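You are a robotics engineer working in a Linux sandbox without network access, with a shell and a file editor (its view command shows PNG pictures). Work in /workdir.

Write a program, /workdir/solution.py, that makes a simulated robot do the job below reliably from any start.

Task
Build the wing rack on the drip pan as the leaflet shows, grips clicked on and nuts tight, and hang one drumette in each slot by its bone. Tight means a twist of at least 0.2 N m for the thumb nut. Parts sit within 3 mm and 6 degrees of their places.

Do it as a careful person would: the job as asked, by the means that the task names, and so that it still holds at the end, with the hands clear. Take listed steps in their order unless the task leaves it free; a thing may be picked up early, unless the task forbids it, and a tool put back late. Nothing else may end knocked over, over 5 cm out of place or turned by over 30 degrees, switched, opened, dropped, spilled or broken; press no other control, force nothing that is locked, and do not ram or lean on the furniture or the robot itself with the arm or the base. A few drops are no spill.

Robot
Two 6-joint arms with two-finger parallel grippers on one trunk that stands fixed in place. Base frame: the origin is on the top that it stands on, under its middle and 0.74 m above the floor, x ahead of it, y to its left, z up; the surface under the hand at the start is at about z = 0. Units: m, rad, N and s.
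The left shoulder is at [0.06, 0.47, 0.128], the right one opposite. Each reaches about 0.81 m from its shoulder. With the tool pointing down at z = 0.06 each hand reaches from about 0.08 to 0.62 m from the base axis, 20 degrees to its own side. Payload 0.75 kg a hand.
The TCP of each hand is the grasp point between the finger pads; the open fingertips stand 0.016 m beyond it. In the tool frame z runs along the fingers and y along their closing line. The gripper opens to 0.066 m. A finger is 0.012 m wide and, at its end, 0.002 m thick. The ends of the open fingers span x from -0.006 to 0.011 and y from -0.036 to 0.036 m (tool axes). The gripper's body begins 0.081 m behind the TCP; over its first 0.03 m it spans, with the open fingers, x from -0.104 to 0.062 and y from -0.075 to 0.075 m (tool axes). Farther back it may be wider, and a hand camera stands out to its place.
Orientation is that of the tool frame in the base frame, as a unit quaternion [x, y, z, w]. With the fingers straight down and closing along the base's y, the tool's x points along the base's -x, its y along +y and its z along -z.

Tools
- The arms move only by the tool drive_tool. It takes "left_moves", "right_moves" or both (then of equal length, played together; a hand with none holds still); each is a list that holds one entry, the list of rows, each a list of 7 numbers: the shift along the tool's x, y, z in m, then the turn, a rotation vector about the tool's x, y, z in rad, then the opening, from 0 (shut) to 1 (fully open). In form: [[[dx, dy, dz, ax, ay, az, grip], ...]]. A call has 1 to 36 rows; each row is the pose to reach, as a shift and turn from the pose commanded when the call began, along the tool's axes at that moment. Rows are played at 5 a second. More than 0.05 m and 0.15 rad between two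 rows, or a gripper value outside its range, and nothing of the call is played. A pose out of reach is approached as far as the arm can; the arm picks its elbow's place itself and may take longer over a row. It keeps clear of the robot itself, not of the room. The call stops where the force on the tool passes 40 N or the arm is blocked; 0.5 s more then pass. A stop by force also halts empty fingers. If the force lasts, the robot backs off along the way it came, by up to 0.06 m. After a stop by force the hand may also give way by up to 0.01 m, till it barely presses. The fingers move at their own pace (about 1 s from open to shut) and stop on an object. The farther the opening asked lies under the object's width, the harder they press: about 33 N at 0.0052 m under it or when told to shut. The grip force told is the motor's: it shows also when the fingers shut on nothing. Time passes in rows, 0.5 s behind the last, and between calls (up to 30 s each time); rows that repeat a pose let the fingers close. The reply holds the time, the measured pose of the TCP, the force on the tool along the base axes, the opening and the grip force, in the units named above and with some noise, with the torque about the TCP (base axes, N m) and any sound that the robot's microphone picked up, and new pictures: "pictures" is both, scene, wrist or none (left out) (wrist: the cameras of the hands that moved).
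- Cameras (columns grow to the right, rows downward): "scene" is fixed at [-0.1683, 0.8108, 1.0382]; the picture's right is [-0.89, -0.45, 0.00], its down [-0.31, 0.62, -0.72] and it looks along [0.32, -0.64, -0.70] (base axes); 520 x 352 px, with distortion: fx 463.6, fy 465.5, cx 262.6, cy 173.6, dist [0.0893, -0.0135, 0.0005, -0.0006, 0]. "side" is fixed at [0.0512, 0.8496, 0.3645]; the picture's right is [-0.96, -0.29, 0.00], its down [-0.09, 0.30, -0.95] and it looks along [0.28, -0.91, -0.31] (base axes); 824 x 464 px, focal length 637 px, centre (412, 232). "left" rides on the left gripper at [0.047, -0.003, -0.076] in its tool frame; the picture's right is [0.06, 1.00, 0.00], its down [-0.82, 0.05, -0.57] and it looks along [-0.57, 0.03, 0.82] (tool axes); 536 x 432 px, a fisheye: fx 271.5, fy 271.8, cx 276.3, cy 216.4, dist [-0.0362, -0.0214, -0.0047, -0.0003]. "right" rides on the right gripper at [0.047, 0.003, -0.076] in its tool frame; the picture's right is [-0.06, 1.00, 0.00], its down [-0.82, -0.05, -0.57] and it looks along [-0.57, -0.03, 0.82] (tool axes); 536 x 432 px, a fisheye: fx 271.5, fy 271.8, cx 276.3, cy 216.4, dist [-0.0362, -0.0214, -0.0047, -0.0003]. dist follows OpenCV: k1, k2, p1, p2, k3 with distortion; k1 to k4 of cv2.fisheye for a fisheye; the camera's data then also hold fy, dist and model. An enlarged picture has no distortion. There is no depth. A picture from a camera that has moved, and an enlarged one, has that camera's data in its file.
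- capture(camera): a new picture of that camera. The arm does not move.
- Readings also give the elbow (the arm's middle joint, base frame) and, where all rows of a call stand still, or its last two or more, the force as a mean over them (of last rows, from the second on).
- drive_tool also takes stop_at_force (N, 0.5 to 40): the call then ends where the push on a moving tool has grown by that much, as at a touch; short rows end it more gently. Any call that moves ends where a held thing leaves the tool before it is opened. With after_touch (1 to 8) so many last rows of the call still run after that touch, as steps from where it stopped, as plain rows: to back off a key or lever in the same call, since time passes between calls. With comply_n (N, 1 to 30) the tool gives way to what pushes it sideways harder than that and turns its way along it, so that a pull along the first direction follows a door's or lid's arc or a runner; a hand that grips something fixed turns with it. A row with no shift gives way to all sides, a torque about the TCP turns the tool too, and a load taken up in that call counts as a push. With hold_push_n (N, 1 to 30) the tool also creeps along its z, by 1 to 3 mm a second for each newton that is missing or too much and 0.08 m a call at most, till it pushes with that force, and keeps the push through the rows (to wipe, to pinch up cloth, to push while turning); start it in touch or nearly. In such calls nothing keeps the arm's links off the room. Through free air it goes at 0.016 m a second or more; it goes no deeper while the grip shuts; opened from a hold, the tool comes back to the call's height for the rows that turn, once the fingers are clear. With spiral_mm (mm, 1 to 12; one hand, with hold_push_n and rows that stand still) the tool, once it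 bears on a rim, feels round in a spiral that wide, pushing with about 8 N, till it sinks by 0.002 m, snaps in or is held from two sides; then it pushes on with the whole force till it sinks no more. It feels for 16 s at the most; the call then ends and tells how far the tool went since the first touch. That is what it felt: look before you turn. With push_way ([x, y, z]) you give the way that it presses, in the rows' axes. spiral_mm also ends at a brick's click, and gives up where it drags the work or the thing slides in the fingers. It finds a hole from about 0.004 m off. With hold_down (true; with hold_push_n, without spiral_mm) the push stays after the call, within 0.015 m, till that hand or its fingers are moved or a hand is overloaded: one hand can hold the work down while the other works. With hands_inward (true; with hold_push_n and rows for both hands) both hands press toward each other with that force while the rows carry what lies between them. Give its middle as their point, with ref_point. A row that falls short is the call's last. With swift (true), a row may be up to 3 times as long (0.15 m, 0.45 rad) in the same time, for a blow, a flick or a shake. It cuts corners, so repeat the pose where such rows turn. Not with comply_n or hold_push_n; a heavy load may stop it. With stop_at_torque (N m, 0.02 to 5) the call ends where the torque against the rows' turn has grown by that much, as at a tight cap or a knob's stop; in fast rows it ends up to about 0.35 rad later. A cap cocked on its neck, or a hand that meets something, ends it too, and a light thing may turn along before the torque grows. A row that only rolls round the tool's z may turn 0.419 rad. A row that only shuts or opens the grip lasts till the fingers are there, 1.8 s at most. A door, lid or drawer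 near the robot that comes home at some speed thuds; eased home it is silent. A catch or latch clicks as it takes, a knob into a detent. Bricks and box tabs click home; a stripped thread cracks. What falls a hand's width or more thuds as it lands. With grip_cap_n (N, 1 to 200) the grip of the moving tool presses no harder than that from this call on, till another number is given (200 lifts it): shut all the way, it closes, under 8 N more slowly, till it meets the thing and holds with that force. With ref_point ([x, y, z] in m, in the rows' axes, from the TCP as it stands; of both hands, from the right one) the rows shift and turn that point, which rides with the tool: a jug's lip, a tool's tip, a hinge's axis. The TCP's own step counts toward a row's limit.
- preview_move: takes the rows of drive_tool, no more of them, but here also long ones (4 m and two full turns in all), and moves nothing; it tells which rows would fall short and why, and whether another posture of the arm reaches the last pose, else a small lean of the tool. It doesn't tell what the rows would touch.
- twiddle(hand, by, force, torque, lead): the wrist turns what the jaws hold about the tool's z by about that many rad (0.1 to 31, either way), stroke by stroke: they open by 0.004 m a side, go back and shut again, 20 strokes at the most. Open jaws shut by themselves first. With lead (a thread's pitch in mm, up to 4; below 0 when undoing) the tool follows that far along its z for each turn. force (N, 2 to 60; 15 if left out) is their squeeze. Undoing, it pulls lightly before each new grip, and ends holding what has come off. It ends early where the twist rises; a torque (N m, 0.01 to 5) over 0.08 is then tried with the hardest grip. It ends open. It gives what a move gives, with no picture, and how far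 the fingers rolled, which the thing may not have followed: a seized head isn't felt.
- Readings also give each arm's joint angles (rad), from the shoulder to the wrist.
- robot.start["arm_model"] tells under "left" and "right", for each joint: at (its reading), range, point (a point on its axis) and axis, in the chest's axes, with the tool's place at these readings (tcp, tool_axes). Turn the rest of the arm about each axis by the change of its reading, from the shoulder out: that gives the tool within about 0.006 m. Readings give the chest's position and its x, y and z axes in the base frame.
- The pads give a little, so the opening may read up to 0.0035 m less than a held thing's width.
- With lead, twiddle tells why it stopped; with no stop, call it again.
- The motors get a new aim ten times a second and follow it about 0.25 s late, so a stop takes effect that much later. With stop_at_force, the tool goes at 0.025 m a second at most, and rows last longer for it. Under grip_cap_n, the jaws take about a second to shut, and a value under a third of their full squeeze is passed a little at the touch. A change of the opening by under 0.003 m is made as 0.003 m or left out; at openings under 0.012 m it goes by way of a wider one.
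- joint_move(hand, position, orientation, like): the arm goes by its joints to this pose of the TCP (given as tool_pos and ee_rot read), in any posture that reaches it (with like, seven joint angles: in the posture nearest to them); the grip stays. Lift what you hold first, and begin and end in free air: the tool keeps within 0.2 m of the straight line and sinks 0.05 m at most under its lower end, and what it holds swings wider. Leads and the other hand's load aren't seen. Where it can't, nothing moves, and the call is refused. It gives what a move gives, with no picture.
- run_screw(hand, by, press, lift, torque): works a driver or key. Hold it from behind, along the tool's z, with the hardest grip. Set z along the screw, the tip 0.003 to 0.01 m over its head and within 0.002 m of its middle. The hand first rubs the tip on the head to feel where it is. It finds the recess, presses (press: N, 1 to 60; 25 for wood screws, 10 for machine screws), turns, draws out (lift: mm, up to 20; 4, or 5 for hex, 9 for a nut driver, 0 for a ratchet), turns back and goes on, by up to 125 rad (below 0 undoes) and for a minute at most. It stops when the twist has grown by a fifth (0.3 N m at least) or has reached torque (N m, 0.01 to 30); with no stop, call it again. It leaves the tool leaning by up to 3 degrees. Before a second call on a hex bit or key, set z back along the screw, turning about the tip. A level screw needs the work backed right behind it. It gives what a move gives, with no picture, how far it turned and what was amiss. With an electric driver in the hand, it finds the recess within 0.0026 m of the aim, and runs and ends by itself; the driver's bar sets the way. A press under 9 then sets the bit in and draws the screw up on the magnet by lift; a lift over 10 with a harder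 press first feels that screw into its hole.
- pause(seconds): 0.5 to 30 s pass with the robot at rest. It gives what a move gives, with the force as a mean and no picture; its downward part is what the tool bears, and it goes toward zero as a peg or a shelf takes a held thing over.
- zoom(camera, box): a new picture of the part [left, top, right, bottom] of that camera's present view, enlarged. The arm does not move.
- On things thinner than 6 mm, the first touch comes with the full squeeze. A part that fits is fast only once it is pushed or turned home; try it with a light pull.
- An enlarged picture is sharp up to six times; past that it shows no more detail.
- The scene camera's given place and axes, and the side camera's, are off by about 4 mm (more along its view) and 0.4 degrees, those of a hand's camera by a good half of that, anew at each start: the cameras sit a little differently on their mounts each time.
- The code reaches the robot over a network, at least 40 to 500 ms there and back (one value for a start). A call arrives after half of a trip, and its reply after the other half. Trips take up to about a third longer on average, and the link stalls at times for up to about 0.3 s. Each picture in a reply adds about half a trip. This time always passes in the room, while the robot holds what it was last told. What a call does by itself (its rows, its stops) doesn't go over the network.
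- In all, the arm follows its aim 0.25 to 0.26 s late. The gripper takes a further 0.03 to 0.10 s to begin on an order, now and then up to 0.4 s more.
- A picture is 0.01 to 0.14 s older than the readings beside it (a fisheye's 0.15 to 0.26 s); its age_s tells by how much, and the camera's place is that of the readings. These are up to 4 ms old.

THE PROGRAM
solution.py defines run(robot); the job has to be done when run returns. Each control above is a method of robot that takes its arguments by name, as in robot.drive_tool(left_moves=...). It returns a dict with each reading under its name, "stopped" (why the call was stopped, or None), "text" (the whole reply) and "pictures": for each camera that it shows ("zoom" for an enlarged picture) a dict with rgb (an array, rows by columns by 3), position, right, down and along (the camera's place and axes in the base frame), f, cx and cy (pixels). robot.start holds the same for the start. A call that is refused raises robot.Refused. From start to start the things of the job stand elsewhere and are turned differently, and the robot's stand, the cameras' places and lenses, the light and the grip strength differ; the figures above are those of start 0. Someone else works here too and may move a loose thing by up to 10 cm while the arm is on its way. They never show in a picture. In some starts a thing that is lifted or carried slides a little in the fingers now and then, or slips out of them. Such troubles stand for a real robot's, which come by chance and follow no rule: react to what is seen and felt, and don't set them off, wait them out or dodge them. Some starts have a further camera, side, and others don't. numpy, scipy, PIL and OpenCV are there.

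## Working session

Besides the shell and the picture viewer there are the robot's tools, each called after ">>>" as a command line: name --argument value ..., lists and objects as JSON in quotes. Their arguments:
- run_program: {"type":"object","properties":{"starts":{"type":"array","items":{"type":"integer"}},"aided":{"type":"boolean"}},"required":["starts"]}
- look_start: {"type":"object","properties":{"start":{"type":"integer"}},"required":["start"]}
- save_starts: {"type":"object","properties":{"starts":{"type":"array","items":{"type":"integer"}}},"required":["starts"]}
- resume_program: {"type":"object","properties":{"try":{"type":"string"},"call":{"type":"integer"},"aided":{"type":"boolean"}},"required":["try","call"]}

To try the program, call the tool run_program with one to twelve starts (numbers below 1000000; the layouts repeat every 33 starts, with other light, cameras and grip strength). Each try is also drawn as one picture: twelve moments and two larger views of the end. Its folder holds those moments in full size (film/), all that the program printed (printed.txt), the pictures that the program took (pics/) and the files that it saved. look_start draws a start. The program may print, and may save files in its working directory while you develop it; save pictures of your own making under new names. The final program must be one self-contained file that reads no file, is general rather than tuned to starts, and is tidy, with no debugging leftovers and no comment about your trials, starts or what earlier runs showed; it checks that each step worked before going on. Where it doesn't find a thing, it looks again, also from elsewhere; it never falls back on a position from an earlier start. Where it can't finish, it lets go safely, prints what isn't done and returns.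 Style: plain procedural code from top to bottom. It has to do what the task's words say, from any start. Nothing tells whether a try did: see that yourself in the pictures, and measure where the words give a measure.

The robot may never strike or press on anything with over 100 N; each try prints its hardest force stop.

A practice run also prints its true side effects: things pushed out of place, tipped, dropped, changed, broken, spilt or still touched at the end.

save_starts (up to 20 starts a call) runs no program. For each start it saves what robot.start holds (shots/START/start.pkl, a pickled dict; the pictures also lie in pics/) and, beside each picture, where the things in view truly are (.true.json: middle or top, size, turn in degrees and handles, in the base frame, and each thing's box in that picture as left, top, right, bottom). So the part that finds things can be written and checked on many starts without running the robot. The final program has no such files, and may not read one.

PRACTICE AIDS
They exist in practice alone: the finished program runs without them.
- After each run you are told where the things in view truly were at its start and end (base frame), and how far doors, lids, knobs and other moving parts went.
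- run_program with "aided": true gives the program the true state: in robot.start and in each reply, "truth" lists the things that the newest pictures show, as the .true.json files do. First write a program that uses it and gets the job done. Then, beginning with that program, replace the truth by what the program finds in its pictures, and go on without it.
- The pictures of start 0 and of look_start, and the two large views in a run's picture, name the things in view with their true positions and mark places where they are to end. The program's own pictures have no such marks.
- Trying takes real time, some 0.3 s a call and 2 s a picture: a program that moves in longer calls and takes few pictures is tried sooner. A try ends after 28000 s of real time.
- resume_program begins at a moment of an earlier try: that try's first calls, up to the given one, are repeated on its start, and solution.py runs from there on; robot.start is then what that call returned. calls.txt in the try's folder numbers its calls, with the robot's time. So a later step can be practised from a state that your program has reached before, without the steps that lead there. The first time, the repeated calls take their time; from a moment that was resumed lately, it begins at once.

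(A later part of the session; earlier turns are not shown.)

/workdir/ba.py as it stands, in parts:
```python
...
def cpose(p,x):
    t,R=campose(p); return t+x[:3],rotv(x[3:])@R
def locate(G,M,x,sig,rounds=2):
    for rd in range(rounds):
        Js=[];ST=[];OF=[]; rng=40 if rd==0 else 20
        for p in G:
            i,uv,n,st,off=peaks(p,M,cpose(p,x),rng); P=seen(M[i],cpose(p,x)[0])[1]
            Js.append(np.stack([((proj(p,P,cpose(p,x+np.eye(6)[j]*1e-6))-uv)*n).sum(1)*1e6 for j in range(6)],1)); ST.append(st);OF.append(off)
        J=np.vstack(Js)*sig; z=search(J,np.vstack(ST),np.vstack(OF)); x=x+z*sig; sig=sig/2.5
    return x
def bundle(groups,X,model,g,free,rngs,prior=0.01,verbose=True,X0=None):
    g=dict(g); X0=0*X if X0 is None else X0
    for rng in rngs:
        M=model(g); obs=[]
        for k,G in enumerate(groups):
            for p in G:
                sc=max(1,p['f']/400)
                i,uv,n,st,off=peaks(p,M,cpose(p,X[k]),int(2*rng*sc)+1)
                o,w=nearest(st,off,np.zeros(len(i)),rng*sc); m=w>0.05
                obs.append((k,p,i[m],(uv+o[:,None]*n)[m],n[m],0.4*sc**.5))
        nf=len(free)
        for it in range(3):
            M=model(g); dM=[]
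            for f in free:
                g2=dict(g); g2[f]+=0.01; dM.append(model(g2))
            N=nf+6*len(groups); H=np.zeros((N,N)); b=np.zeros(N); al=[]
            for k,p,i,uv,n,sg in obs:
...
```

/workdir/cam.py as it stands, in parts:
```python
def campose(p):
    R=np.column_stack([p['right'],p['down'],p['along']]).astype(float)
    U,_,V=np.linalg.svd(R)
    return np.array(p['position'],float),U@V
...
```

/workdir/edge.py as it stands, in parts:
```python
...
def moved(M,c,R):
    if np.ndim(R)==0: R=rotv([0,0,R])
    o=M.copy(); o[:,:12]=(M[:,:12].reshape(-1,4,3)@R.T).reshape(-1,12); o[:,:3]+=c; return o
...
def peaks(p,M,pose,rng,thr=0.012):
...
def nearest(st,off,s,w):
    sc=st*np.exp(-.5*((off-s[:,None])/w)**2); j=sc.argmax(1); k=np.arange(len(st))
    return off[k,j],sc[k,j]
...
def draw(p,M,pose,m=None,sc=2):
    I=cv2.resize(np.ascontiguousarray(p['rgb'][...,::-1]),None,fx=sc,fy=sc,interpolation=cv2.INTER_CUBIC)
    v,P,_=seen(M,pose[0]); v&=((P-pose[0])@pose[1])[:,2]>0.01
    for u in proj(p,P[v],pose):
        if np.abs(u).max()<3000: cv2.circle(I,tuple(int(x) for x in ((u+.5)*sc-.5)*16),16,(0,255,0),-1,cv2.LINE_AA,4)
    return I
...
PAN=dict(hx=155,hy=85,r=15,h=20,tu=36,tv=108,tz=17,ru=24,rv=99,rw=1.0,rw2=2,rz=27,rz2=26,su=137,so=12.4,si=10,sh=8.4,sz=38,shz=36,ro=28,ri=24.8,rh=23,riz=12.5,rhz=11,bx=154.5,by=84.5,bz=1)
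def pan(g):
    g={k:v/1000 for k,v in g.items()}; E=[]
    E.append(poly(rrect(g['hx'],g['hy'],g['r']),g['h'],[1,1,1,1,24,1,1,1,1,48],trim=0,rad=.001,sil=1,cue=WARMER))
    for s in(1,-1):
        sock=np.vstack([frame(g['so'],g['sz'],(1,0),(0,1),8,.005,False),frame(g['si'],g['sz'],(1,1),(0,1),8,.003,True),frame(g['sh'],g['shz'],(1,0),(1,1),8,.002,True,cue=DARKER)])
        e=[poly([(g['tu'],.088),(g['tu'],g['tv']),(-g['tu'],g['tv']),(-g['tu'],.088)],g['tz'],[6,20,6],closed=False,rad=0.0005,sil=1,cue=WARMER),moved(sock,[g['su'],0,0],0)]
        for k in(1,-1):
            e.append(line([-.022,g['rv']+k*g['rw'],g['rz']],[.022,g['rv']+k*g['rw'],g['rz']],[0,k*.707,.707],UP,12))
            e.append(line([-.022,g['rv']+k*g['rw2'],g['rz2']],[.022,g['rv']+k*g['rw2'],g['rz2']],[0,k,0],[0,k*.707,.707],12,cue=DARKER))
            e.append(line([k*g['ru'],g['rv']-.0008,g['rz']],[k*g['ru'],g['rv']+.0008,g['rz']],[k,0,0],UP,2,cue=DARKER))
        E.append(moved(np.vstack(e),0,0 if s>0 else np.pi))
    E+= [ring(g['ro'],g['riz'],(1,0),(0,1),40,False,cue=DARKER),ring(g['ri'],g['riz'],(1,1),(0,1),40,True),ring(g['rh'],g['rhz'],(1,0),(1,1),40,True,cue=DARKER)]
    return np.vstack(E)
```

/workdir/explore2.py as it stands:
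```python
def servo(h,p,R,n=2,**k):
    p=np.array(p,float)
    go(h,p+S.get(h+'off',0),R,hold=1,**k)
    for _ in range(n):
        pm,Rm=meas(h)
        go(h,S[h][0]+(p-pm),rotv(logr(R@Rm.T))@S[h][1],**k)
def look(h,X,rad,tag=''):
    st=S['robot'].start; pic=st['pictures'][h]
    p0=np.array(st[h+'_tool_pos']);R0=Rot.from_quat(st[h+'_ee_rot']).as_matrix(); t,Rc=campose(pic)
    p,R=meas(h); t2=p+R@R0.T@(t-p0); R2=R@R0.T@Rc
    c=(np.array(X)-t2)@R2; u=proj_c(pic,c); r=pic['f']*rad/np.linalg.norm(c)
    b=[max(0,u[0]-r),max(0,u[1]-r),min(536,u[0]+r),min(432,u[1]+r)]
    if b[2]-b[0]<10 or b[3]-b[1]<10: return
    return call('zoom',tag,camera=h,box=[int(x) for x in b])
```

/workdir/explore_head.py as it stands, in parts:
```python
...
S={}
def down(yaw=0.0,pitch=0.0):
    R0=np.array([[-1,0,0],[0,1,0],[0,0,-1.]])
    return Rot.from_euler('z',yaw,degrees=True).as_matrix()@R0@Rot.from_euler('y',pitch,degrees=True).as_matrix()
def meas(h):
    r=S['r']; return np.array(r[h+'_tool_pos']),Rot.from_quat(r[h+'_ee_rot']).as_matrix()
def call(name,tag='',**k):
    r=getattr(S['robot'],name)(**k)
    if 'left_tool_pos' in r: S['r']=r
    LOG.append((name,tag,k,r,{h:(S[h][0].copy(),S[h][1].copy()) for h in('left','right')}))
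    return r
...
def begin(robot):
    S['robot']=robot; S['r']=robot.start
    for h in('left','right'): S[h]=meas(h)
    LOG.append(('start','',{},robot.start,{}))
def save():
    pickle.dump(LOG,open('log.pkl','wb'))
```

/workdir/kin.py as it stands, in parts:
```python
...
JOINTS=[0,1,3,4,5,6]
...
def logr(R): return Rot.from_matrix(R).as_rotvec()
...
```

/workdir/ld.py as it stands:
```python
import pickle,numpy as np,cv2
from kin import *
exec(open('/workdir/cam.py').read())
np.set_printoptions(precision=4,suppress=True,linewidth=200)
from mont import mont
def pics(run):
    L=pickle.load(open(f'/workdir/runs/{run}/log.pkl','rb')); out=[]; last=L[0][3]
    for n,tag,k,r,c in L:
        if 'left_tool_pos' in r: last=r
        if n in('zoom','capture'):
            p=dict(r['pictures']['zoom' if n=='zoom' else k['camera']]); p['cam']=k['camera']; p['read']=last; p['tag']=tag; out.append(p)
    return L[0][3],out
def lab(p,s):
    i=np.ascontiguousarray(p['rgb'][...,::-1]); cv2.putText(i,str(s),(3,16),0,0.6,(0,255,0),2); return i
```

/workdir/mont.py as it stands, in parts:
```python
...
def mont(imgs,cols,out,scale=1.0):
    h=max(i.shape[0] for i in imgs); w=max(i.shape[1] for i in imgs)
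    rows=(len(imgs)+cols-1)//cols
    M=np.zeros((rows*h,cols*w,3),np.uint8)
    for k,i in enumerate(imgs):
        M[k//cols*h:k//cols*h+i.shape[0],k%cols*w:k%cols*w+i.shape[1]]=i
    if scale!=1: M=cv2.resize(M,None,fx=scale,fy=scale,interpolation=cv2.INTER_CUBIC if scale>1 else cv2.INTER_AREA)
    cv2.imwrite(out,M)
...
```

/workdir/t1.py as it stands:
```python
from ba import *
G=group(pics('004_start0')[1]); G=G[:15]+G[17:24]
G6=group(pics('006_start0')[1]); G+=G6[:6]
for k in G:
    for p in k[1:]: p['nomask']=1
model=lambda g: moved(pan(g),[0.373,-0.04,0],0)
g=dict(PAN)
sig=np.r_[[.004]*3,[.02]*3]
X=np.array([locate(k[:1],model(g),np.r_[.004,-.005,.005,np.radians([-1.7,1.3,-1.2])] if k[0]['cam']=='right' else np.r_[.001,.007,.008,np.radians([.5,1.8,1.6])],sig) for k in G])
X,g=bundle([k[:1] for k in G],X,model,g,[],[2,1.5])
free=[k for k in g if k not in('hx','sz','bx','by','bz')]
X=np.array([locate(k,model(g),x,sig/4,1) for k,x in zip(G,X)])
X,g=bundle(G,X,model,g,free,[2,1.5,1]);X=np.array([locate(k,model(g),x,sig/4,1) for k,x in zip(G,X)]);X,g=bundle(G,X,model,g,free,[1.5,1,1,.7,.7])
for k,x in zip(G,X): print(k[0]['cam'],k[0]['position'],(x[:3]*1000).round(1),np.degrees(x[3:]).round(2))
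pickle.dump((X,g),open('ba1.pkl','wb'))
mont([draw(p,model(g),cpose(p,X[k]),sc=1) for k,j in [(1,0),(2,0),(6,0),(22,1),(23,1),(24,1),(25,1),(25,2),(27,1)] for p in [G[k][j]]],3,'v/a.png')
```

View /workdir/v/a.png

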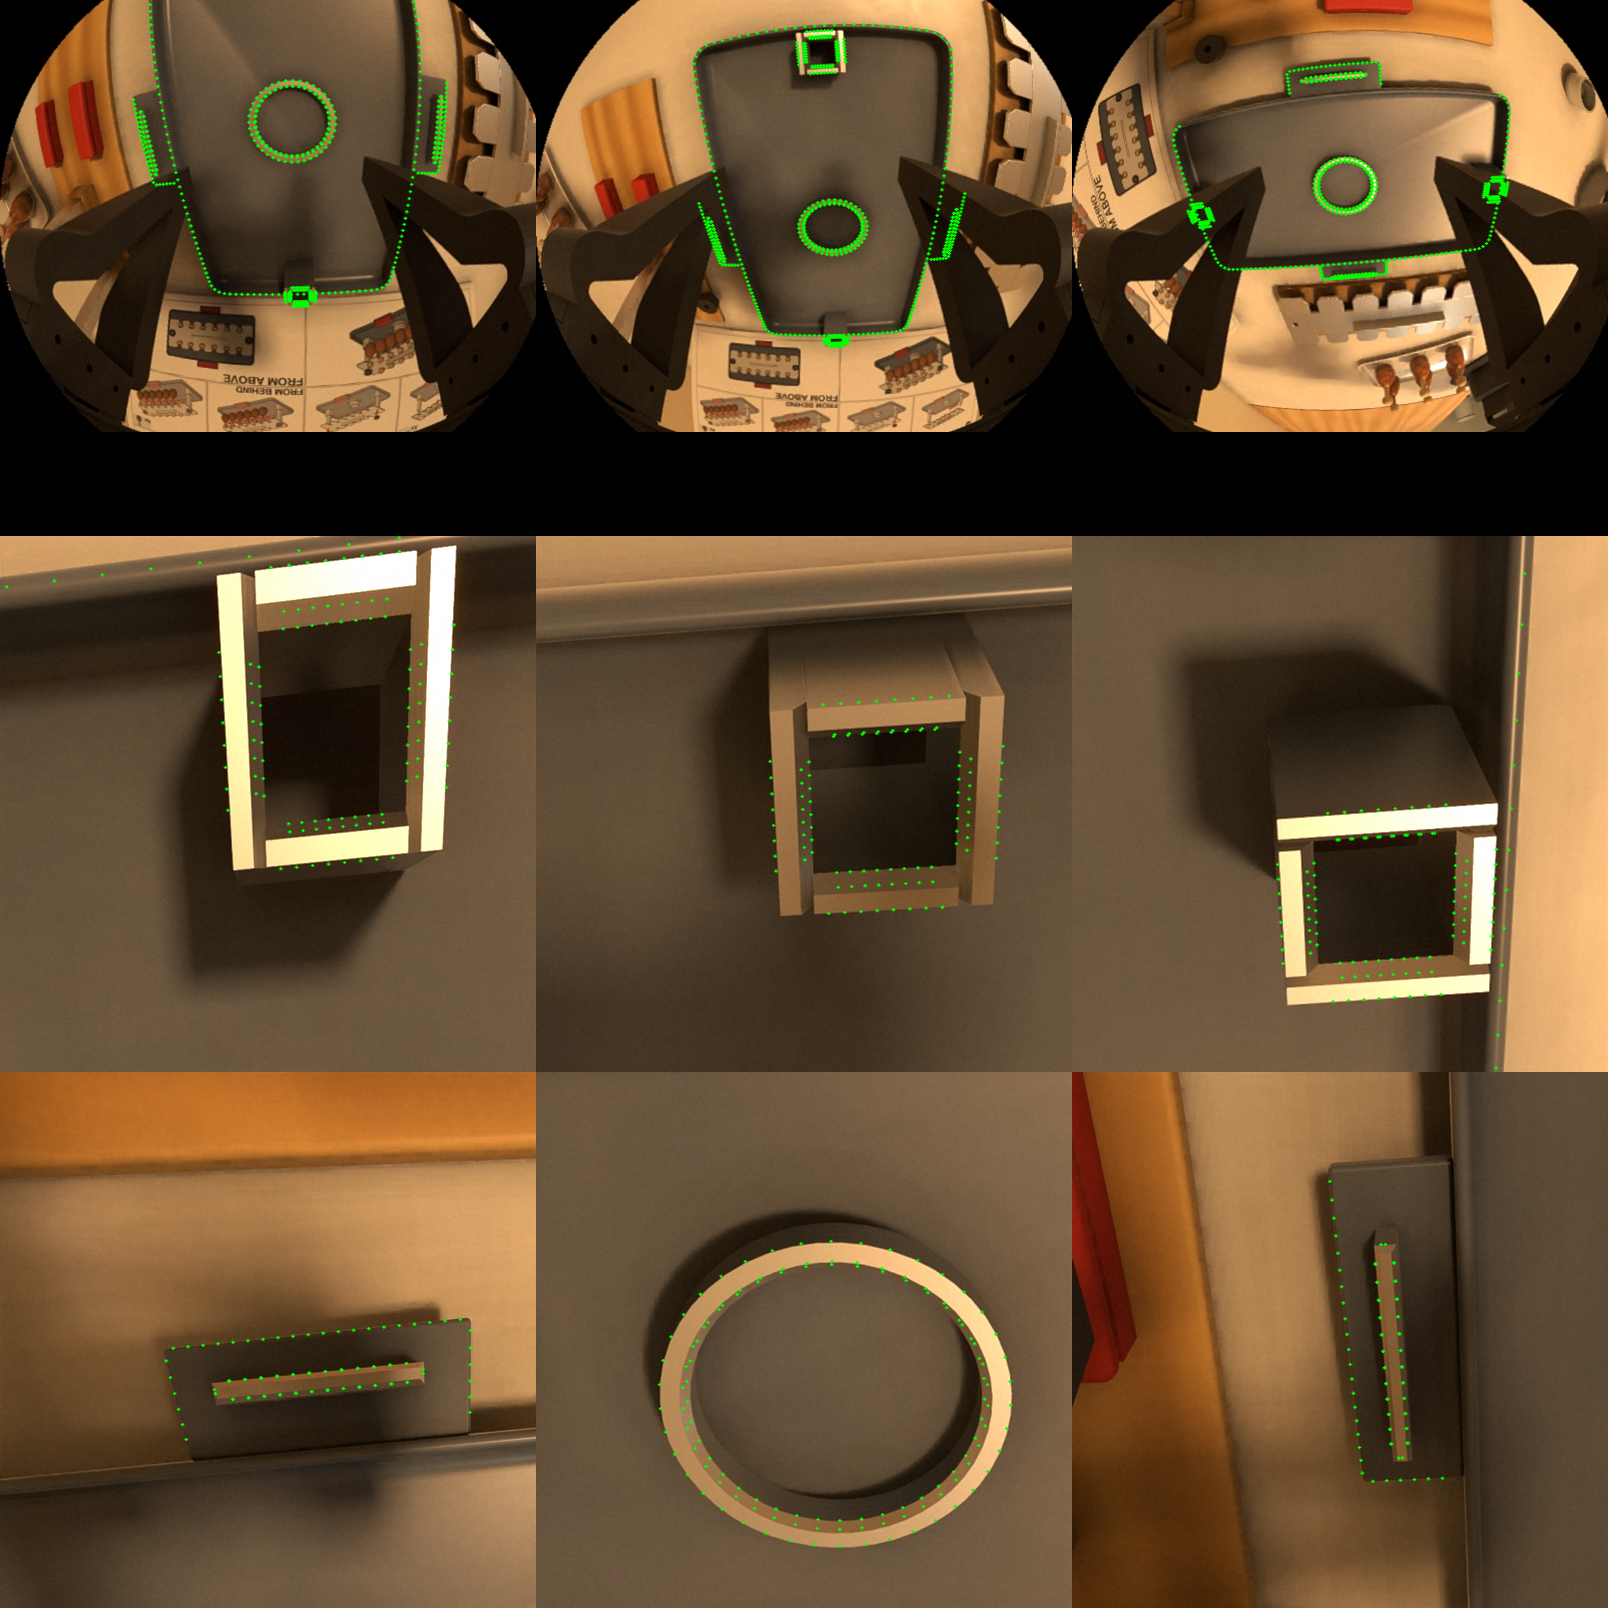

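```bash
cd /workdir; python3 - <<'E'
s=open('edge.py').read()
s=s.replace("def pan(g):","def pan(g,fine=True):")
s=s.replace("    return np.vstack(E)\n","    M=np.vstack(E)\n    return M\n")
open('edge.py','w').write(s)
s=open('ba.py').read()
s=s.replace("o,w=nearest(st,off,np.zeros(len(i)),rng*sc); m=w>0.05","o,w=nearest(st,off,np.zeros(len(i)),rng*sc); m=(w>0.05)&((M[i,13]>0)|(p['f']>500)|(np.abs(np.hypot(M[i,0]-.373,M[i,1]+.04)-.028)<.001))")
open('ba.py','w').write(s)
s=open('t1.py').read()
s=s.replace("g=dict(PAN)","g=dict(PAN,rv=98.7,su=136.7,h=19.5,riz=12,rhz=10,ri=25,rh=23,rw=.8,rw2=2,rz=25.5,rz2=24.3,si=10.2,sh=8.3,so=12.3,r=14)")
open('t1.py','w').write(s)
E
python3 t1.py | head -3; cat > t2.py <<'E'
from ba import *
X,g=pickle.load(open('ba1.pkl','rb'))
st,P=pics('005_start0')
model=lambda g: moved(pan(g),[0.373,-0.04,0],0)
sig=np.r_[[.002]*3,[.007]*3]
G=[[p] for p in P]
X=np.array([locate(k[:1],model(g),np.r_[.004,-.004,.002,np.radians([-1.7,1.1,-1.1])],sig) for k in G])
X,g=bundle(G,X,model,g,[],[2,1.5,1])
for k,x in zip(G,X):
    p=k[0]; t,R=campose(p); tcp=np.array(p['read']['right_tool_pos'])
    print(tcp,(x[:3]*1000).round(1),np.degrees(x[3:]).round(2),((x[:3]+np.cross(x[3:],tcp-t))*1000).round(1),((x[:3]+np.cross(x[3:],[.3,-.04,0]-t))*1000).round(1))
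mont([draw(p,model(g),cpose(p,X[k]),sc=1) for k in (0,7,14) for p in G[k]],3,'v/a.png')
E
python3 t2.py
```

```text
1.5 4747 0.49 {}
1 5518 0.34 {'hy': 84.96, 'r': 13.83, 'h': 19.17, 'tu': 35.89, 'tv': 108.32, 'tz': 16.36, 'ru': 23.92, 'rv': 98.61, 'rw': 1.04, 'rw2': 2.09, 'rz': 25.87, 'rz2': 24.09, 'su': 136.78, 'so': 12.41, 'si': 9.9, 'sh': 8.28, 'shz': 35.6, 'ro': 28.16, 'ri': 25.09, 'rh': 23.57, 'riz': 11.96, 'rhz': 10.42}
0.7 5208 0.29 {'hy': 85.01, 'r': 13.96, 'h': 19.08, 'tu': 35.82, 'tv': 108.18, 'tz': 16.55, 'ru': 23.9, 'rv': 98.46, 'rw': 1.03, 'rw2': 2.09, 'rz': 26.02, 'rz2': 24.47, 'su': 136.56, 'so': 12.39, 'si': 9.89, 'sh': 8.27, 'shz': 35.6, 'ro': 28.12, 'ri': 25.05, 'rh': 23.53, 'riz': 12.02, 'rhz': 10.49}
1 2065 0.38 {}
[ 0.2983 -0.0841  0.1409] [ 1.8 -1.9  0.1] [-2.45  0.34 -1.17] [ 1.2 -6.2  0.1] [  1.3 -12.2  -1.8]
[ 0.2956 -0.0816  0.1403] [ 2.7 -2.4  0.3] [-2.43  0.42 -1.2 ] [ 2.1 -6.6  0.2] [  1.9 -12.6  -1.6]
[ 0.2908 -0.0782  0.1394] [ 2.7 -2.6  0.1] [-2.17  0.43 -1.17] [ 2.  -6.5 -0.1] [  1.7 -11.9  -1.6]
[ 0.2868 -0.0757  0.1371] [ 3.  -3.   0.4] [-2.28  0.43 -1.19] [ 2.3 -7.   0.4] [  2.  -12.7  -1.1]
[ 0.2833 -0.0729  0.1359] [ 4.  -2.9  1.1] [-2.27  0.81 -1.12] [ 2.8 -6.8  0.7] [  1.5 -12.6  -0.8]
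[ 0.2782 -0.0691  0.1343] [ 4.7 -2.8  1.4] [-2.34  0.99 -1.01] [ 3.3 -6.8  0.9] [  1.4 -12.7  -0.6]
[ 0.2795 -0.0694  0.1342] [ 4.9 -2.3  1.6] [-2.31  1.02 -1.04] [ 3.4 -6.3  1.1] [  1.6 -12.   -0.5]
[ 0.284  -0.0699  0.1342] [ 4.6 -2.8  1.3] [-2.22  0.98 -1.06] [ 3.1 -6.6  0.8] [  1.4 -12.1  -0.6]
[ 0.2887 -0.0724  0.1322] [ 3.7 -2.8  0.8] [-2.18  0.78 -1.09] [ 2.6 -6.6  0.4] [  1.4 -11.8  -0.9]
[ 0.2927 -0.0749  0.1343] [ 3.4 -2.9  0.5] [-2.16  0.68 -1.14] [ 2.3 -6.7  0.2] [  1.4 -11.9  -1.2]
[ 0.2981 -0.0785  0.1356] [ 2.3 -2.2 -0.1] [-2.34  0.58 -1.23] [ 1.4 -6.3 -0.4] [  0.8 -11.9  -2. ]
[ 0.3021 -0.0828  0.1371] [ 1.6 -1.7  0.3] [-2.42  0.29 -1.15] [ 1.1 -5.8  0.3] [  1.2 -11.6  -1.5]
[ 0.3063 -0.0859  0.1372] [ 2.  -2.3  0.2] [-2.3   0.41 -1.15] [ 1.4 -6.2  0. ] [  1.3 -11.6  -1.8]
[ 0.3099 -0.0886  0.1391] [ 1.4 -2.6  0. ] [-2.1   0.34 -1.22] [ 0.9 -6.4 -0.1] [  1.1 -11.3  -1.8]
[ 0.3143 -0.0914  0.1412] [  3.3 -10.6   0.7] [-0.46  0.77 -0.29] [  2.3 -11.5   0. ] [  0.6 -12.5  -0.2]
[ 0.3176 -0.0946  0.143 ] [ 1.2 -3.   0.4] [-1.91  0.35 -1.27] [ 0.6 -6.6  0.2] [  1.  -11.   -1.5]
[ 0.3163 -0.0962  0.1429] [ 0.5 -3.7 -0.1] [-1.75  0.13 -1.29] [ 0.2 -7.1 -0. ] [  1.1 -11.1  -1.7]
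[ 0.313  -0.0936  0.145 ] [ 1.4 -3.2  0. ] [-1.97  0.33 -1.25] [ 0.9 -6.9 -0.1] [  1.3 -11.6  -1.9]
[ 0.3082 -0.091   0.1439] [ 2.5 -2.5  1.3] [-1.92  0.23 -0.97] [ 2.1 -5.8  1.3] [  2.4 -10.5  -0.4]
[ 0.3043 -0.0874  0.1411] [ 2.2 -2.4  0.5] [-2.32  0.41 -1.12] [ 1.6 -6.4  0.4] [  1.5 -12.   -1.5]
[ 0.2999 -0.0856  0.1412] [ 2.1 -2.5  0.1] [-2.26  0.41 -1.18] [ 1.5 -6.5  0. ] [  1.4 -12.1  -1.8]
```

```bash
cd /workdir; cat > explore3.py <<'E'
def wrist_d(h,p,R): return np.linalg.norm(np.array(p)-0.2*R[:,2]-np.array([.06,.47 if h=='left' else -.47,.128]))
def path(h,p,yaw,tilt,grip=1.0,hold=2,step=0.035,tag='',**k):
    p0,R0=S[h]; y0,t0=S.get(h+'yt',(0,0)); p=np.array(p,float)
    n=int(max(1,np.ceil(np.linalg.norm(p-p0)/step),np.ceil(np.hypot(yaw-y0,tilt-t0)/7)))
    rows=[]; sh=np.array([.06,.47 if h=='left' else -.47,.128])
    for i in range(1,n+1):
        f=i/n; pi=p0+(p-p0)*f; Ri=down(y0+(yaw-y0)*f,-(t0+(tilt-t0)*f))
        w=pi-0.2*Ri[:,2]-sh; d=np.linalg.norm(w)
        if d>0.594: pi=pi-w/d*(d-0.594)
        rows.append([*map(float,R0.T@(pi-p0)),*map(float,logr(R0.T@Ri)),grip])
    rows+=[rows[-1]]*hold
    S[h]=(pi,Ri); S[h+'yt']=(yaw,tilt)
    r=call('drive_tool',tag,**{h+'_moves':[rows]},**k)
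    ex=[l for l in r['text'].split('\n') if not l.startswith(('left_','right_','chest','time')) and 'joints allow' not in l]
    print(h,pi,yaw,tilt,(meas(h)[0]-pi)*1000,r[h+'_ft_force'],r['stopped'],ex)
    return r
def home(h,p,yaw=0,tilt=0):
    call('joint_move',hand=h,position=list(p),orientation=list(Rot.from_matrix(down(yaw,-tilt)).as_quat())); S[h]=(np.array(p,float),down(yaw,-tilt)); S[h+'yt']=(yaw,tilt)
E
cat explore_head.py kin.py cam.py explore2.py explore3.py > solution.py; cat >> solution.py <<'E'
def run(robot):
    begin(robot)
    rng=np.random.default_rng(0)
    pan=[t for t in robot.start['truth'] if t['name']=='drip pan'][0]['centre']
    try:
        home('left',[0.3,0.33,0.25]); home('right',[0.3,-0.33,0.25])
        for h,s in(('right',-1),('left',1)):
            n=0; lastyaw=0
            while n<36:
                p=[rng.uniform(.12,.42),s*rng.uniform(-.06,.42 if n%3==0 else .15),rng.uniform(.17,.22)]
                rad=np.degrees(np.arctan2(p[1]-s*.47,p[0]-.06))
                yaw=rad+rng.uniform(-140,140); tilt=rng.choice([0,0,0,15,30,-10]); R=down(yaw,-tilt)
                if wrist_d(h,p,R)>.59 or wrist_d(h,p,R)<.3 or abs(yaw-lastyaw)>200: continue
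                if (p[0]<.2 and abs(p[1])<.15) and (abs(yaw)>100 or tilt>0): continue
                c=R.T@(np.array(pan)-p)-[.047,0,-.076]; c/=np.linalg.norm(c)
                if c@[-.35,0,.94]<.8: continue
                path(h,p,yaw,tilt); call('capture','cap',camera=h); n+=1; lastyaw=yaw
            path(h,[0.3,s*.33,.25],0,0)
        h='right'; sx=pan[0]-.1365
        path(h,[sx,pan[1],.12],0,0); call('capture','drag',camera=h)
    finally: save()
E
```

```text
(no output)
```

>>> run_program --starts '[0,4]' --aided true

```text
start 0: the program ran to its end; ended at 262 s after 150 calls; force stops 0; side effects: none; picture: runs/007_start0/film.png
truly, at the start (base frame, m): drip pan middle [0.373, -0.04, 0.019], turned -90.0 degrees; steam cup middle [0.094, -0.151, 0.014], turned -116.0 degrees; rack post middle [0.416, -0.235, 0.07], turned -93.0 degrees; rack post middle [0.504, -0.24, 0.07], turned -93.0 degrees; slotted rack plate middle [0.321, 0.145, 0.03], turned -90.0 degrees; glazed drumette middle [0.192, 0.358, 0.047], turned 104.0 degrees; glazed drumette middle [0.207, 0.298, 0.047], turned 171.0 degrees; glazed drumette middle [0.256, 0.374, 0.047], turned -122.0 degrees; glazed drumette middle [0.272, 0.314, 0.047], turned -55.0 degrees; glazed drumette middle [0.321, 0.391, 0.047], turned 12.0 degrees; glazed drumette middle [0.336, 0.331, 0.047], turned 79.0 degrees; glazed drumette middle [0.285, -0.425, 0.047], turned 144.0 degrees; glazed drumette middle [0.309, -0.482, 0.047], turned -149.0 degrees; glazed drumette middle [0.346, -0.4, 0.047], turned -82.0 degrees; glazed drumette middle [0.371, -0.456, 0.047], turned -15.0 degrees; glazed drumette middle [0.407, -0.373, 0.047], turned 52.0 degrees
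truly, at the end (base frame, m): drip pan middle [0.373, -0.04, 0.019], turned -90.0 degrees; steam cup middle [0.094, -0.151, 0.014], turned -116.0 degrees; rack post middle [0.416, -0.235, 0.07], turned -93.0 degrees; rack post middle [0.504, -0.24, 0.07], turned -93.0 degrees; slotted rack plate middle [0.321, 0.145, 0.03], turned -90.0 degrees; glazed drumette middle [0.192, 0.358, 0.047], turned 104.0 degrees; glazed drumette middle [0.207, 0.298, 0.047], turned 171.0 degrees; glazed drumette middle [0.256, 0.374, 0.047], turned -122.0 degrees; glazed drumette middle [0.272, 0.314, 0.047], turned -55.0 degrees; glazed drumette middle [0.321, 0.391, 0.047], turned 12.0 degrees; glazed drumette middle [0.336, 0.331, 0.047], turned 79.0 degrees; glazed drumette middle [0.285, -0.425, 0.047], turned 144.0 degrees; glazed drumette middle [0.309, -0.482, 0.047], turned -149.0 degrees; glazed drumette middle [0.346, -0.4, 0.047], turned -82.0 degrees; glazed drumette middle [0.371, -0.456, 0.047], turned -15.0 degrees; glazed drumette middle [0.407, -0.373, 0.047], turned 52.0 degrees
1357253121949 0 [ -1.3799   2.207  -10.4133] [-2.9, 4.1, -1.4] None []
left [0.3567 0.0674 0.1796] -160.67555390315403 15 [ 0.0465  3.1946 -9.5795] [-3.6, 3.2, -1.6] None []
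left [0.2395 0.0812 0.1839] -104.14866889014357 -10 [  1.3993   1.5433 -12.756 ] [0.2, -0.8, 0.0] None []
left [0.2783 0.0146 0.2019] -15.168123755834486 15 [ 0.854   2.4767 -8.471 ] [-1.1, 4.7, -1.9] None []
left [0.2875 0.0213 0.2012] -37.38130072381666 0 [-2.0837  1.3681 -8.7951] [-3.1, 4.9, -2.3] None []
left [0.211  0.202  0.2006] -29.588246248197734 0 [-0.4603  0.7405 -7.7171] [1.5, -2.4, 0.7] None []
left [0.2349 0.0588 0.2193] -87.11622787397823 0 [ 1.0486  3.9875 -8.4885] [-1.1, 3.3, -1.9] None []
left [ 0.2703 -0.0215  0.1848] -46.00180001529998 30 [-0.0814  0.2952 -5.4963] [0.9, 0.3, 1.1] None []
left [0.3528 0.3387 0.183 ] -121.50905869071615 15 [ -4.3095   0.3969 -10.2774] [-2.1, 0.8, -1.4] None []
left [0.2497 0.0476 0.1797] 12.564619513432746 0 [-1.1795  2.1487 -8.4305] [-1.1, 4.1, -1.1] None []
left [0.39   0.0341 0.1903] -107.05478242432713 30 [ -2.9837   1.9497 -12.3306] [-3.0, 4.0, -1.3] None []
left [0.3152 0.067  0.2131] -121.8681867476178 0 [ -1.7299  -0.9493 -19.8138] [0.9, 0.6, -1.6] None []
left [ 0.1649 -0.0344  0.1738] -68.66213388938269 0 [ -0.4447   1.8005 -10.022 ] [-0.4, 3.8, -0.4] None []
left [0.3981 0.0276 0.1893] -21.485361769095952 15 [-4.0613  0.1932 -9.3932] [-4.1, 5.3, -1.2] None []
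left [0.3983 0.1669 0.2148] -53.156593033522775 0 [  1.4324  -3.2564 -17.0737] [3.1, -2.2, 0.3] None []
left [0.3465 0.0419 0.2054] -107.39609941258298 0 [  0.5646   2.6233 -10.4351] [-3.9, 4.7, -1.5] None []
left [0.3171 0.0844 0.1993] -164.03437635447153 -10 [  1.4296  -0.5572 -15.4132] [2.2, -4.8, 0.7] None []
left [0.2488 0.0056 0.2032] 2.1148836671140714 -10 [  1.1888  -1.7483 -17.1842] [1.2, -1.9, 0.5] None []
left [0.3396 0.0505 0.1932] -134.0049269513679 0 [  0.376   -0.9953 -18.5188] [1.7, -3.0, 0.2] None []
left [0.383  0.0663 0.2095] -138.85646753136973 0 [ -1.3453   0.7505 -11.9772] [-3.1, 3.9, -1.4] None []
left [0.2149 0.1208 0.1947] -73.79129632359842 -10 [ 3.3334 -1.9189 -9.41  ] [2.0, -2.8, 1.0] None []
left [0.3544 0.0398 0.1765] -93.11072250604468 0 [-1.8916  1.0608 -8.4937] [-3.7, 5.3, -1.3] None []
left [ 0.2343 -0.0088  0.1847] -92.42448568074026 0 [  1.7296   0.6498 -18.0182] [1.5, -5.6, 1.5] None []
left [0.3  0.33 0.25] 0 0 [ 0.4 -2.  -4.4] [2.7, -0.7, 0.9] None []
right [ 0.2365 -0.04    0.12  ] 0 0 [ 3.  -4.2 -9.8] [-1.1, -3.1, -0.5] None []

start 4: the program ran to its end; ended at 276 s after 150 calls; force stops 0; side effects: none; picture: runs/007_start4/film.png
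truly, at the start (base frame, m): drip pan middle [0.373, 0.06, 0.019], turned -90.0 degrees; steam cup middle [0.355, -0.467, 0.014], turned -63.0 degrees; rack post middle [0.364, -0.141, 0.07], turned -90.0 degrees; rack post middle [0.452, -0.141, 0.07], turned -90.0 degrees; slotted rack plate middle [0.362, 0.247, 0.03], turned -90.0 degrees; glazed drumette middle [0.227, 0.467, 0.047], turned 77.0 degrees; glazed drumette middle [0.212, 0.406, 0.047], turned 144.0 degrees; glazed drumette middle [0.29, 0.452, 0.047], turned -149.0 degrees; glazed drumette middle [0.277, 0.391, 0.047], turned -82.0 degrees; glazed drumette middle [0.356, 0.438, 0.047], turned -15.0 degrees; glazed drumette middle [0.342, 0.378, 0.047], turned 52.0 degrees; glazed drumette middle [0.248, -0.262, 0.047], turned 124.0 degrees; glazed drumette middle [0.251, -0.324, 0.047], turned -169.0 degrees; glazed drumette middle [0.314, -0.26, 0.047], turned -102.0 degrees; glazed drumette middle [0.318, -0.321, 0.047], turned -35.0 degrees; glazed drumette middle [0.381, -0.256, 0.047], turned 32.0 degrees
truly, at the end (base frame, m): drip pan middle [0.373, 0.06, 0.019], turned -90.0 degrees; steam cup middle [0.355, -0.467, 0.014], turned -63.0 degrees; rack post middle [0.364, -0.141, 0.07], turned -90.0 degrees; rack post middle [0.452, -0.141, 0.07], turned -90.0 degrees; slotted rack plate middle [0.362, 0.247, 0.03], turned -90.0 degrees; glazed drumette middle [0.227, 0.467, 0.047], turned 77.0 degrees; glazed drumette middle [0.212, 0.406, 0.047], turned 144.0 degrees; glazed drumette middle [0.29, 0.452, 0.047], turned -149.0 degrees; glazed drumette middle [0.277, 0.391, 0.047], turned -82.0 degrees; glazed drumette middle [0.356, 0.438, 0.047], turned -15.0 degrees; glazed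 drumette middle [0.342, 0.378, 0.047], turned 52.0 degrees; glazed drumette middle [0.248, -0.262, 0.047], turned 124.0 degrees; glazed drumette middle [0.251, -0.324, 0.047], turned -169.0 degrees; glazed drumette middle [0.314, -0.26, 0.047], turned -102.0 degrees; glazed drumette middle [0.318, -0.321, 0.047], turned -35.0 degrees; glazed drumette middle [0.381, -0.256, 0.047], turned 32.0 degrees
06 0.1942] 72.37324487305455 15 [ 1.5561  2.4794 -7.1257] [-0.7, 2.7, -1.6] None []
left [0.2497 0.0476 0.1797] 12.564619513432746 0 [-3.3795  2.6487 -8.5305] [-1.7, 2.8, -0.6] None []
left [0.3805 0.0917 0.1954] -23.302194309493977 0 [-3.2293  1.2176 -8.1032] [-2.9, 3.1, -2.0] None []
left [0.39   0.0341 0.1903] -107.05478242432713 30 [ -2.3837   0.3497 -11.0306] [-3.2, 3.7, -0.5] None []
left [0.322  0.0593 0.2014] 53.25389856247085 30 [-3.5079 -0.9187 -8.0229] [-2.0, 5.2, -1.3] None []
left [0.3981 0.1402 0.1893] -13.158615120554686 15 [ -0.2613  -2.6442 -14.8932] [2.9, -3.8, -0.1] None []
left [0.3465 0.0419 0.2054] -107.39609941258298 0 [ 0.4646  2.5233 -8.7351] [-3.7, 4.5, -2.1] None []
left [0.3171 0.0844 0.1993] -164.03437635447153 -10 [  1.8296   0.3428 -14.5132] [2.4, -4.9, 1.3] None []
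left [0.2488 0.0056 0.2032] 2.1148836671140714 -10 [  3.4888  -1.1483 -19.3842] [2.9, -5.2, 1.3] None []
left [0.3396 0.0505 0.1932] -134.0049269513679 0 [ -1.624   -1.7953 -19.1188] [1.5, -2.0, 0.3] None []
left [0.383  0.0663 0.2095] -138.85646753136973 0 [ 0.1547  1.3505 -9.0772] [-4.0, 4.2, -1.8] None []
left [0.2149 0.1208 0.1947] -73.79129632359842 -10 [  0.7334   0.5811 -10.21  ] [1.5, -2.4, -0.1] None []
left [0.3544 0.0398 0.1765] -93.11072250604468 0 [-0.6916  1.8608 -8.7937] [-2.5, 4.0, -2.5] None []
left [0.2577 0.1395 0.1715] -180.6050906515968 -10 [  1.8418   1.3716 -10.0266] [2.0, -3.6, -0.2] None []
left [0.4148 0.1458 0.2119] -178.34660088764758 0 [ -1.9292   2.711  -10.0598] [-2.8, 3.3, -2.2] None []
left [0.3936 0.1379 0.2101] -150.6056427475889 30 [  0.4684  -0.6957 -10.8123] [2.8, -1.8, 0.5] None []
left [0.3487 0.1194 0.1766] -45.8177756103079 0 [-1.0515  4.5555 -8.5402] [-1.6, 2.3, -1.4] None []
left [0.4135 0.1414 0.2194] -66.58653797767602 15 [ -1.2744   0.9761 -21.3835] [-0.2, -0.6, -1.9] None []
left [0.1748 0.1042 0.1836] -54.163370946288424 -10 [-0.7006  0.163  -3.486 ] [0.1, 0.8, 1.3] None []
left [0.3472 0.1177 0.1768] 18.50848195713136 30 [-4.0086  1.149  -8.3326] [-1.8, 2.5, -1.3] None []
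left [0.2609 0.0964 0.2067] 34.915947987876635 -10 [ -1.0472  -2.324  -13.4151] [1.5, -3.6, -0.1] None []
left [0.2087 0.0651 0.1878] -3.6894760861580664 0 [ 1.6938  1.0335 -4.2879] [0.5, -1.1, 1.1] None []
left [0.1684 0.0143 0.1706] 43.7494409922334 0 [ 1.6377  3.3277 -8.6955] [-0.8, 3.1, -0.9] None []
left [0.3  0.33 0.25] 0 0 [ 0.7 -1.1 -9.2] [1.2, -1.4, 0.1] None []
right [0.2365 0.06   0.12  ] 0 0 [-0.4 -3.8 -9.4] [-2.8, -6.4, -0.5] None []
```

```bash
cd /workdir; python3 - <<'E'
s=open('edge.py').read()
import re
s=re.sub(r"PAN=dict\(.*\)","PAN=dict(hx=155,hy=85,r=14,h=19.1,tu=35.9,tv=108.1,tz=16.5,ru=24,rv=98.5,rw=1.0,rw2=2,rz=26,rz2=24.5,su=136.5,so=12.4,si=9.9,sh=8.3,sz=38,shz=35.6,ro=28.1,ri=25,rh=23.5,riz=12,rhz=10.5)",s,count=1)
s=s.replace("    return M\n","    return M if fine else M[(M[:,13]>0)|((np.abs(M[:,2]-g['riz'])<1e-6)&(M[:,14]<0))|((np.abs(M[:,2]-g['sz'])<1e-6)&(M[:,8]==0))]\n")
open('edge.py','w').write(s)
s=open('ba.py').read()
s=s.replace("&((M[i,13]>0)|(p['f']>500)|(np.abs(np.hypot(M[i,0]-.373,M[i,1]+.04)-.028)<.001))","")
open('ba.py','w').write(s)
E
cat > t3.py <<'E'
from ba import *
import sys
out={}
for run,c in(('007_start0',[.373,-.04,0]),('007_start4',[.373,.06,0])):
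    st,P=pics(run); model=lambda g: moved(pan(g,False),c,0); M=model(PAN); D=[]
    for h in('right','left'):
        Q=[p for p in P if p['cam']==h]
        x0=np.median([locate([p],M,np.zeros(6),np.r_[[.005]*3,[.035]*3],3) for p in Q[:9]],0)
        for p in Q:
            best=None
            for k in range(2):
                x=locate([p],M,x0,np.r_[[.004]*3,[.018]*3],2)
                x=bundle([[p]],x[None],model,PAN,[],[1.5,1],verbose=False,X0=x0[None])[0][0]
                i,uv,n,s,off=peaks(p,M,cpose(p,x),3); w=nearest(s,off,np.zeros(len(i)),1)[1]
                if best is None or w.sum()>best[0]: best=(w.sum(),w.mean(),x)
            D.append((h,np.array(p['read'][h+'_joint angles'])[JOINTS],np.array(p['read'][h+'_tool_pos']),campose(p),best[2],best[0],best[1],p['read'][h+'_ee_rot'],p['read'][h+'_ft_force'],p['read'][h+'_wrist_torque']))
        print(run,h,x0[:3]*1000,np.degrees(x0[3:]),np.round([d[6] for d in D if d[0]==h],2))
    out[run]=(st['arm_model'],st['chest position'],D)
pickle.dump(out,open('cal.pkl','wb'))
E
time python3 t3.py
```

```text
007_start0 right [ 1.612  -4.4779 -0.2877] [-1.6148  0.5592 -1.1406] [0.62 0.69 0.68 0.63 0.66 0.59 0.62 0.62 0.58 0.55 0.65 0.64 0.62 0.63 0.58 0.48 0.66 0.61 0.55 0.66 0.69 0.59 0.66 0.68 0.63 0.6  0.66 0.61 0.66 0.63 0.57 0.58 0.6  0.69 0.72 0.69 0.64]
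007_start0 left [0.9207 3.0919 3.3103] [0.2282 1.1541 2.1443] [0.63 0.72 0.64 0.6  0.59 0.69 0.5  0.64 0.61 0.51 0.6  0.62 0.67 0.66 0.67 0.74 0.66 0.65 0.6  0.72 0.66 0.58 0.58 0.69 0.73 0.65 0.66 0.67 0.68 0.67 0.7  0.72 0.71 0.74 0.66 0.64]
007_start4 right [ 0.2418 -0.9433  0.1874] [-0.7504 -0.2382 -0.5613] [0.54 0.58 0.59 0.47 0.63 0.59 0.56 0.57 0.58 0.49 0.6  0.57 0.57 0.55 0.51 0.6  0.59 0.56 0.59 0.61 0.66 0.53 0.57 0.59 0.58 0.61 0.64 0.7  0.6  0.6  0.52 0.64 0.55 0.53 0.56 0.58 0.65]
007_start4 left [ 0.0816  1.0078 -0.3534] [-0.6754  1.4648  2.1589] [0.66 0.71 0.73 0.54 0.71 0.69 0.67 0.72 0.62 0.64 0.66 0.67 0.67 0.66 0.67 0.68 0.58 0.59 0.67 0.73 0.69 0.65 0.71 0.63 0.57 0.71 0.66 0.66 0.68 0.66 0.71 0.69 0.63 0.71 0.64 0.62]
real	0m38.484s
user	1m13.688s
sys	0m0.742s
```

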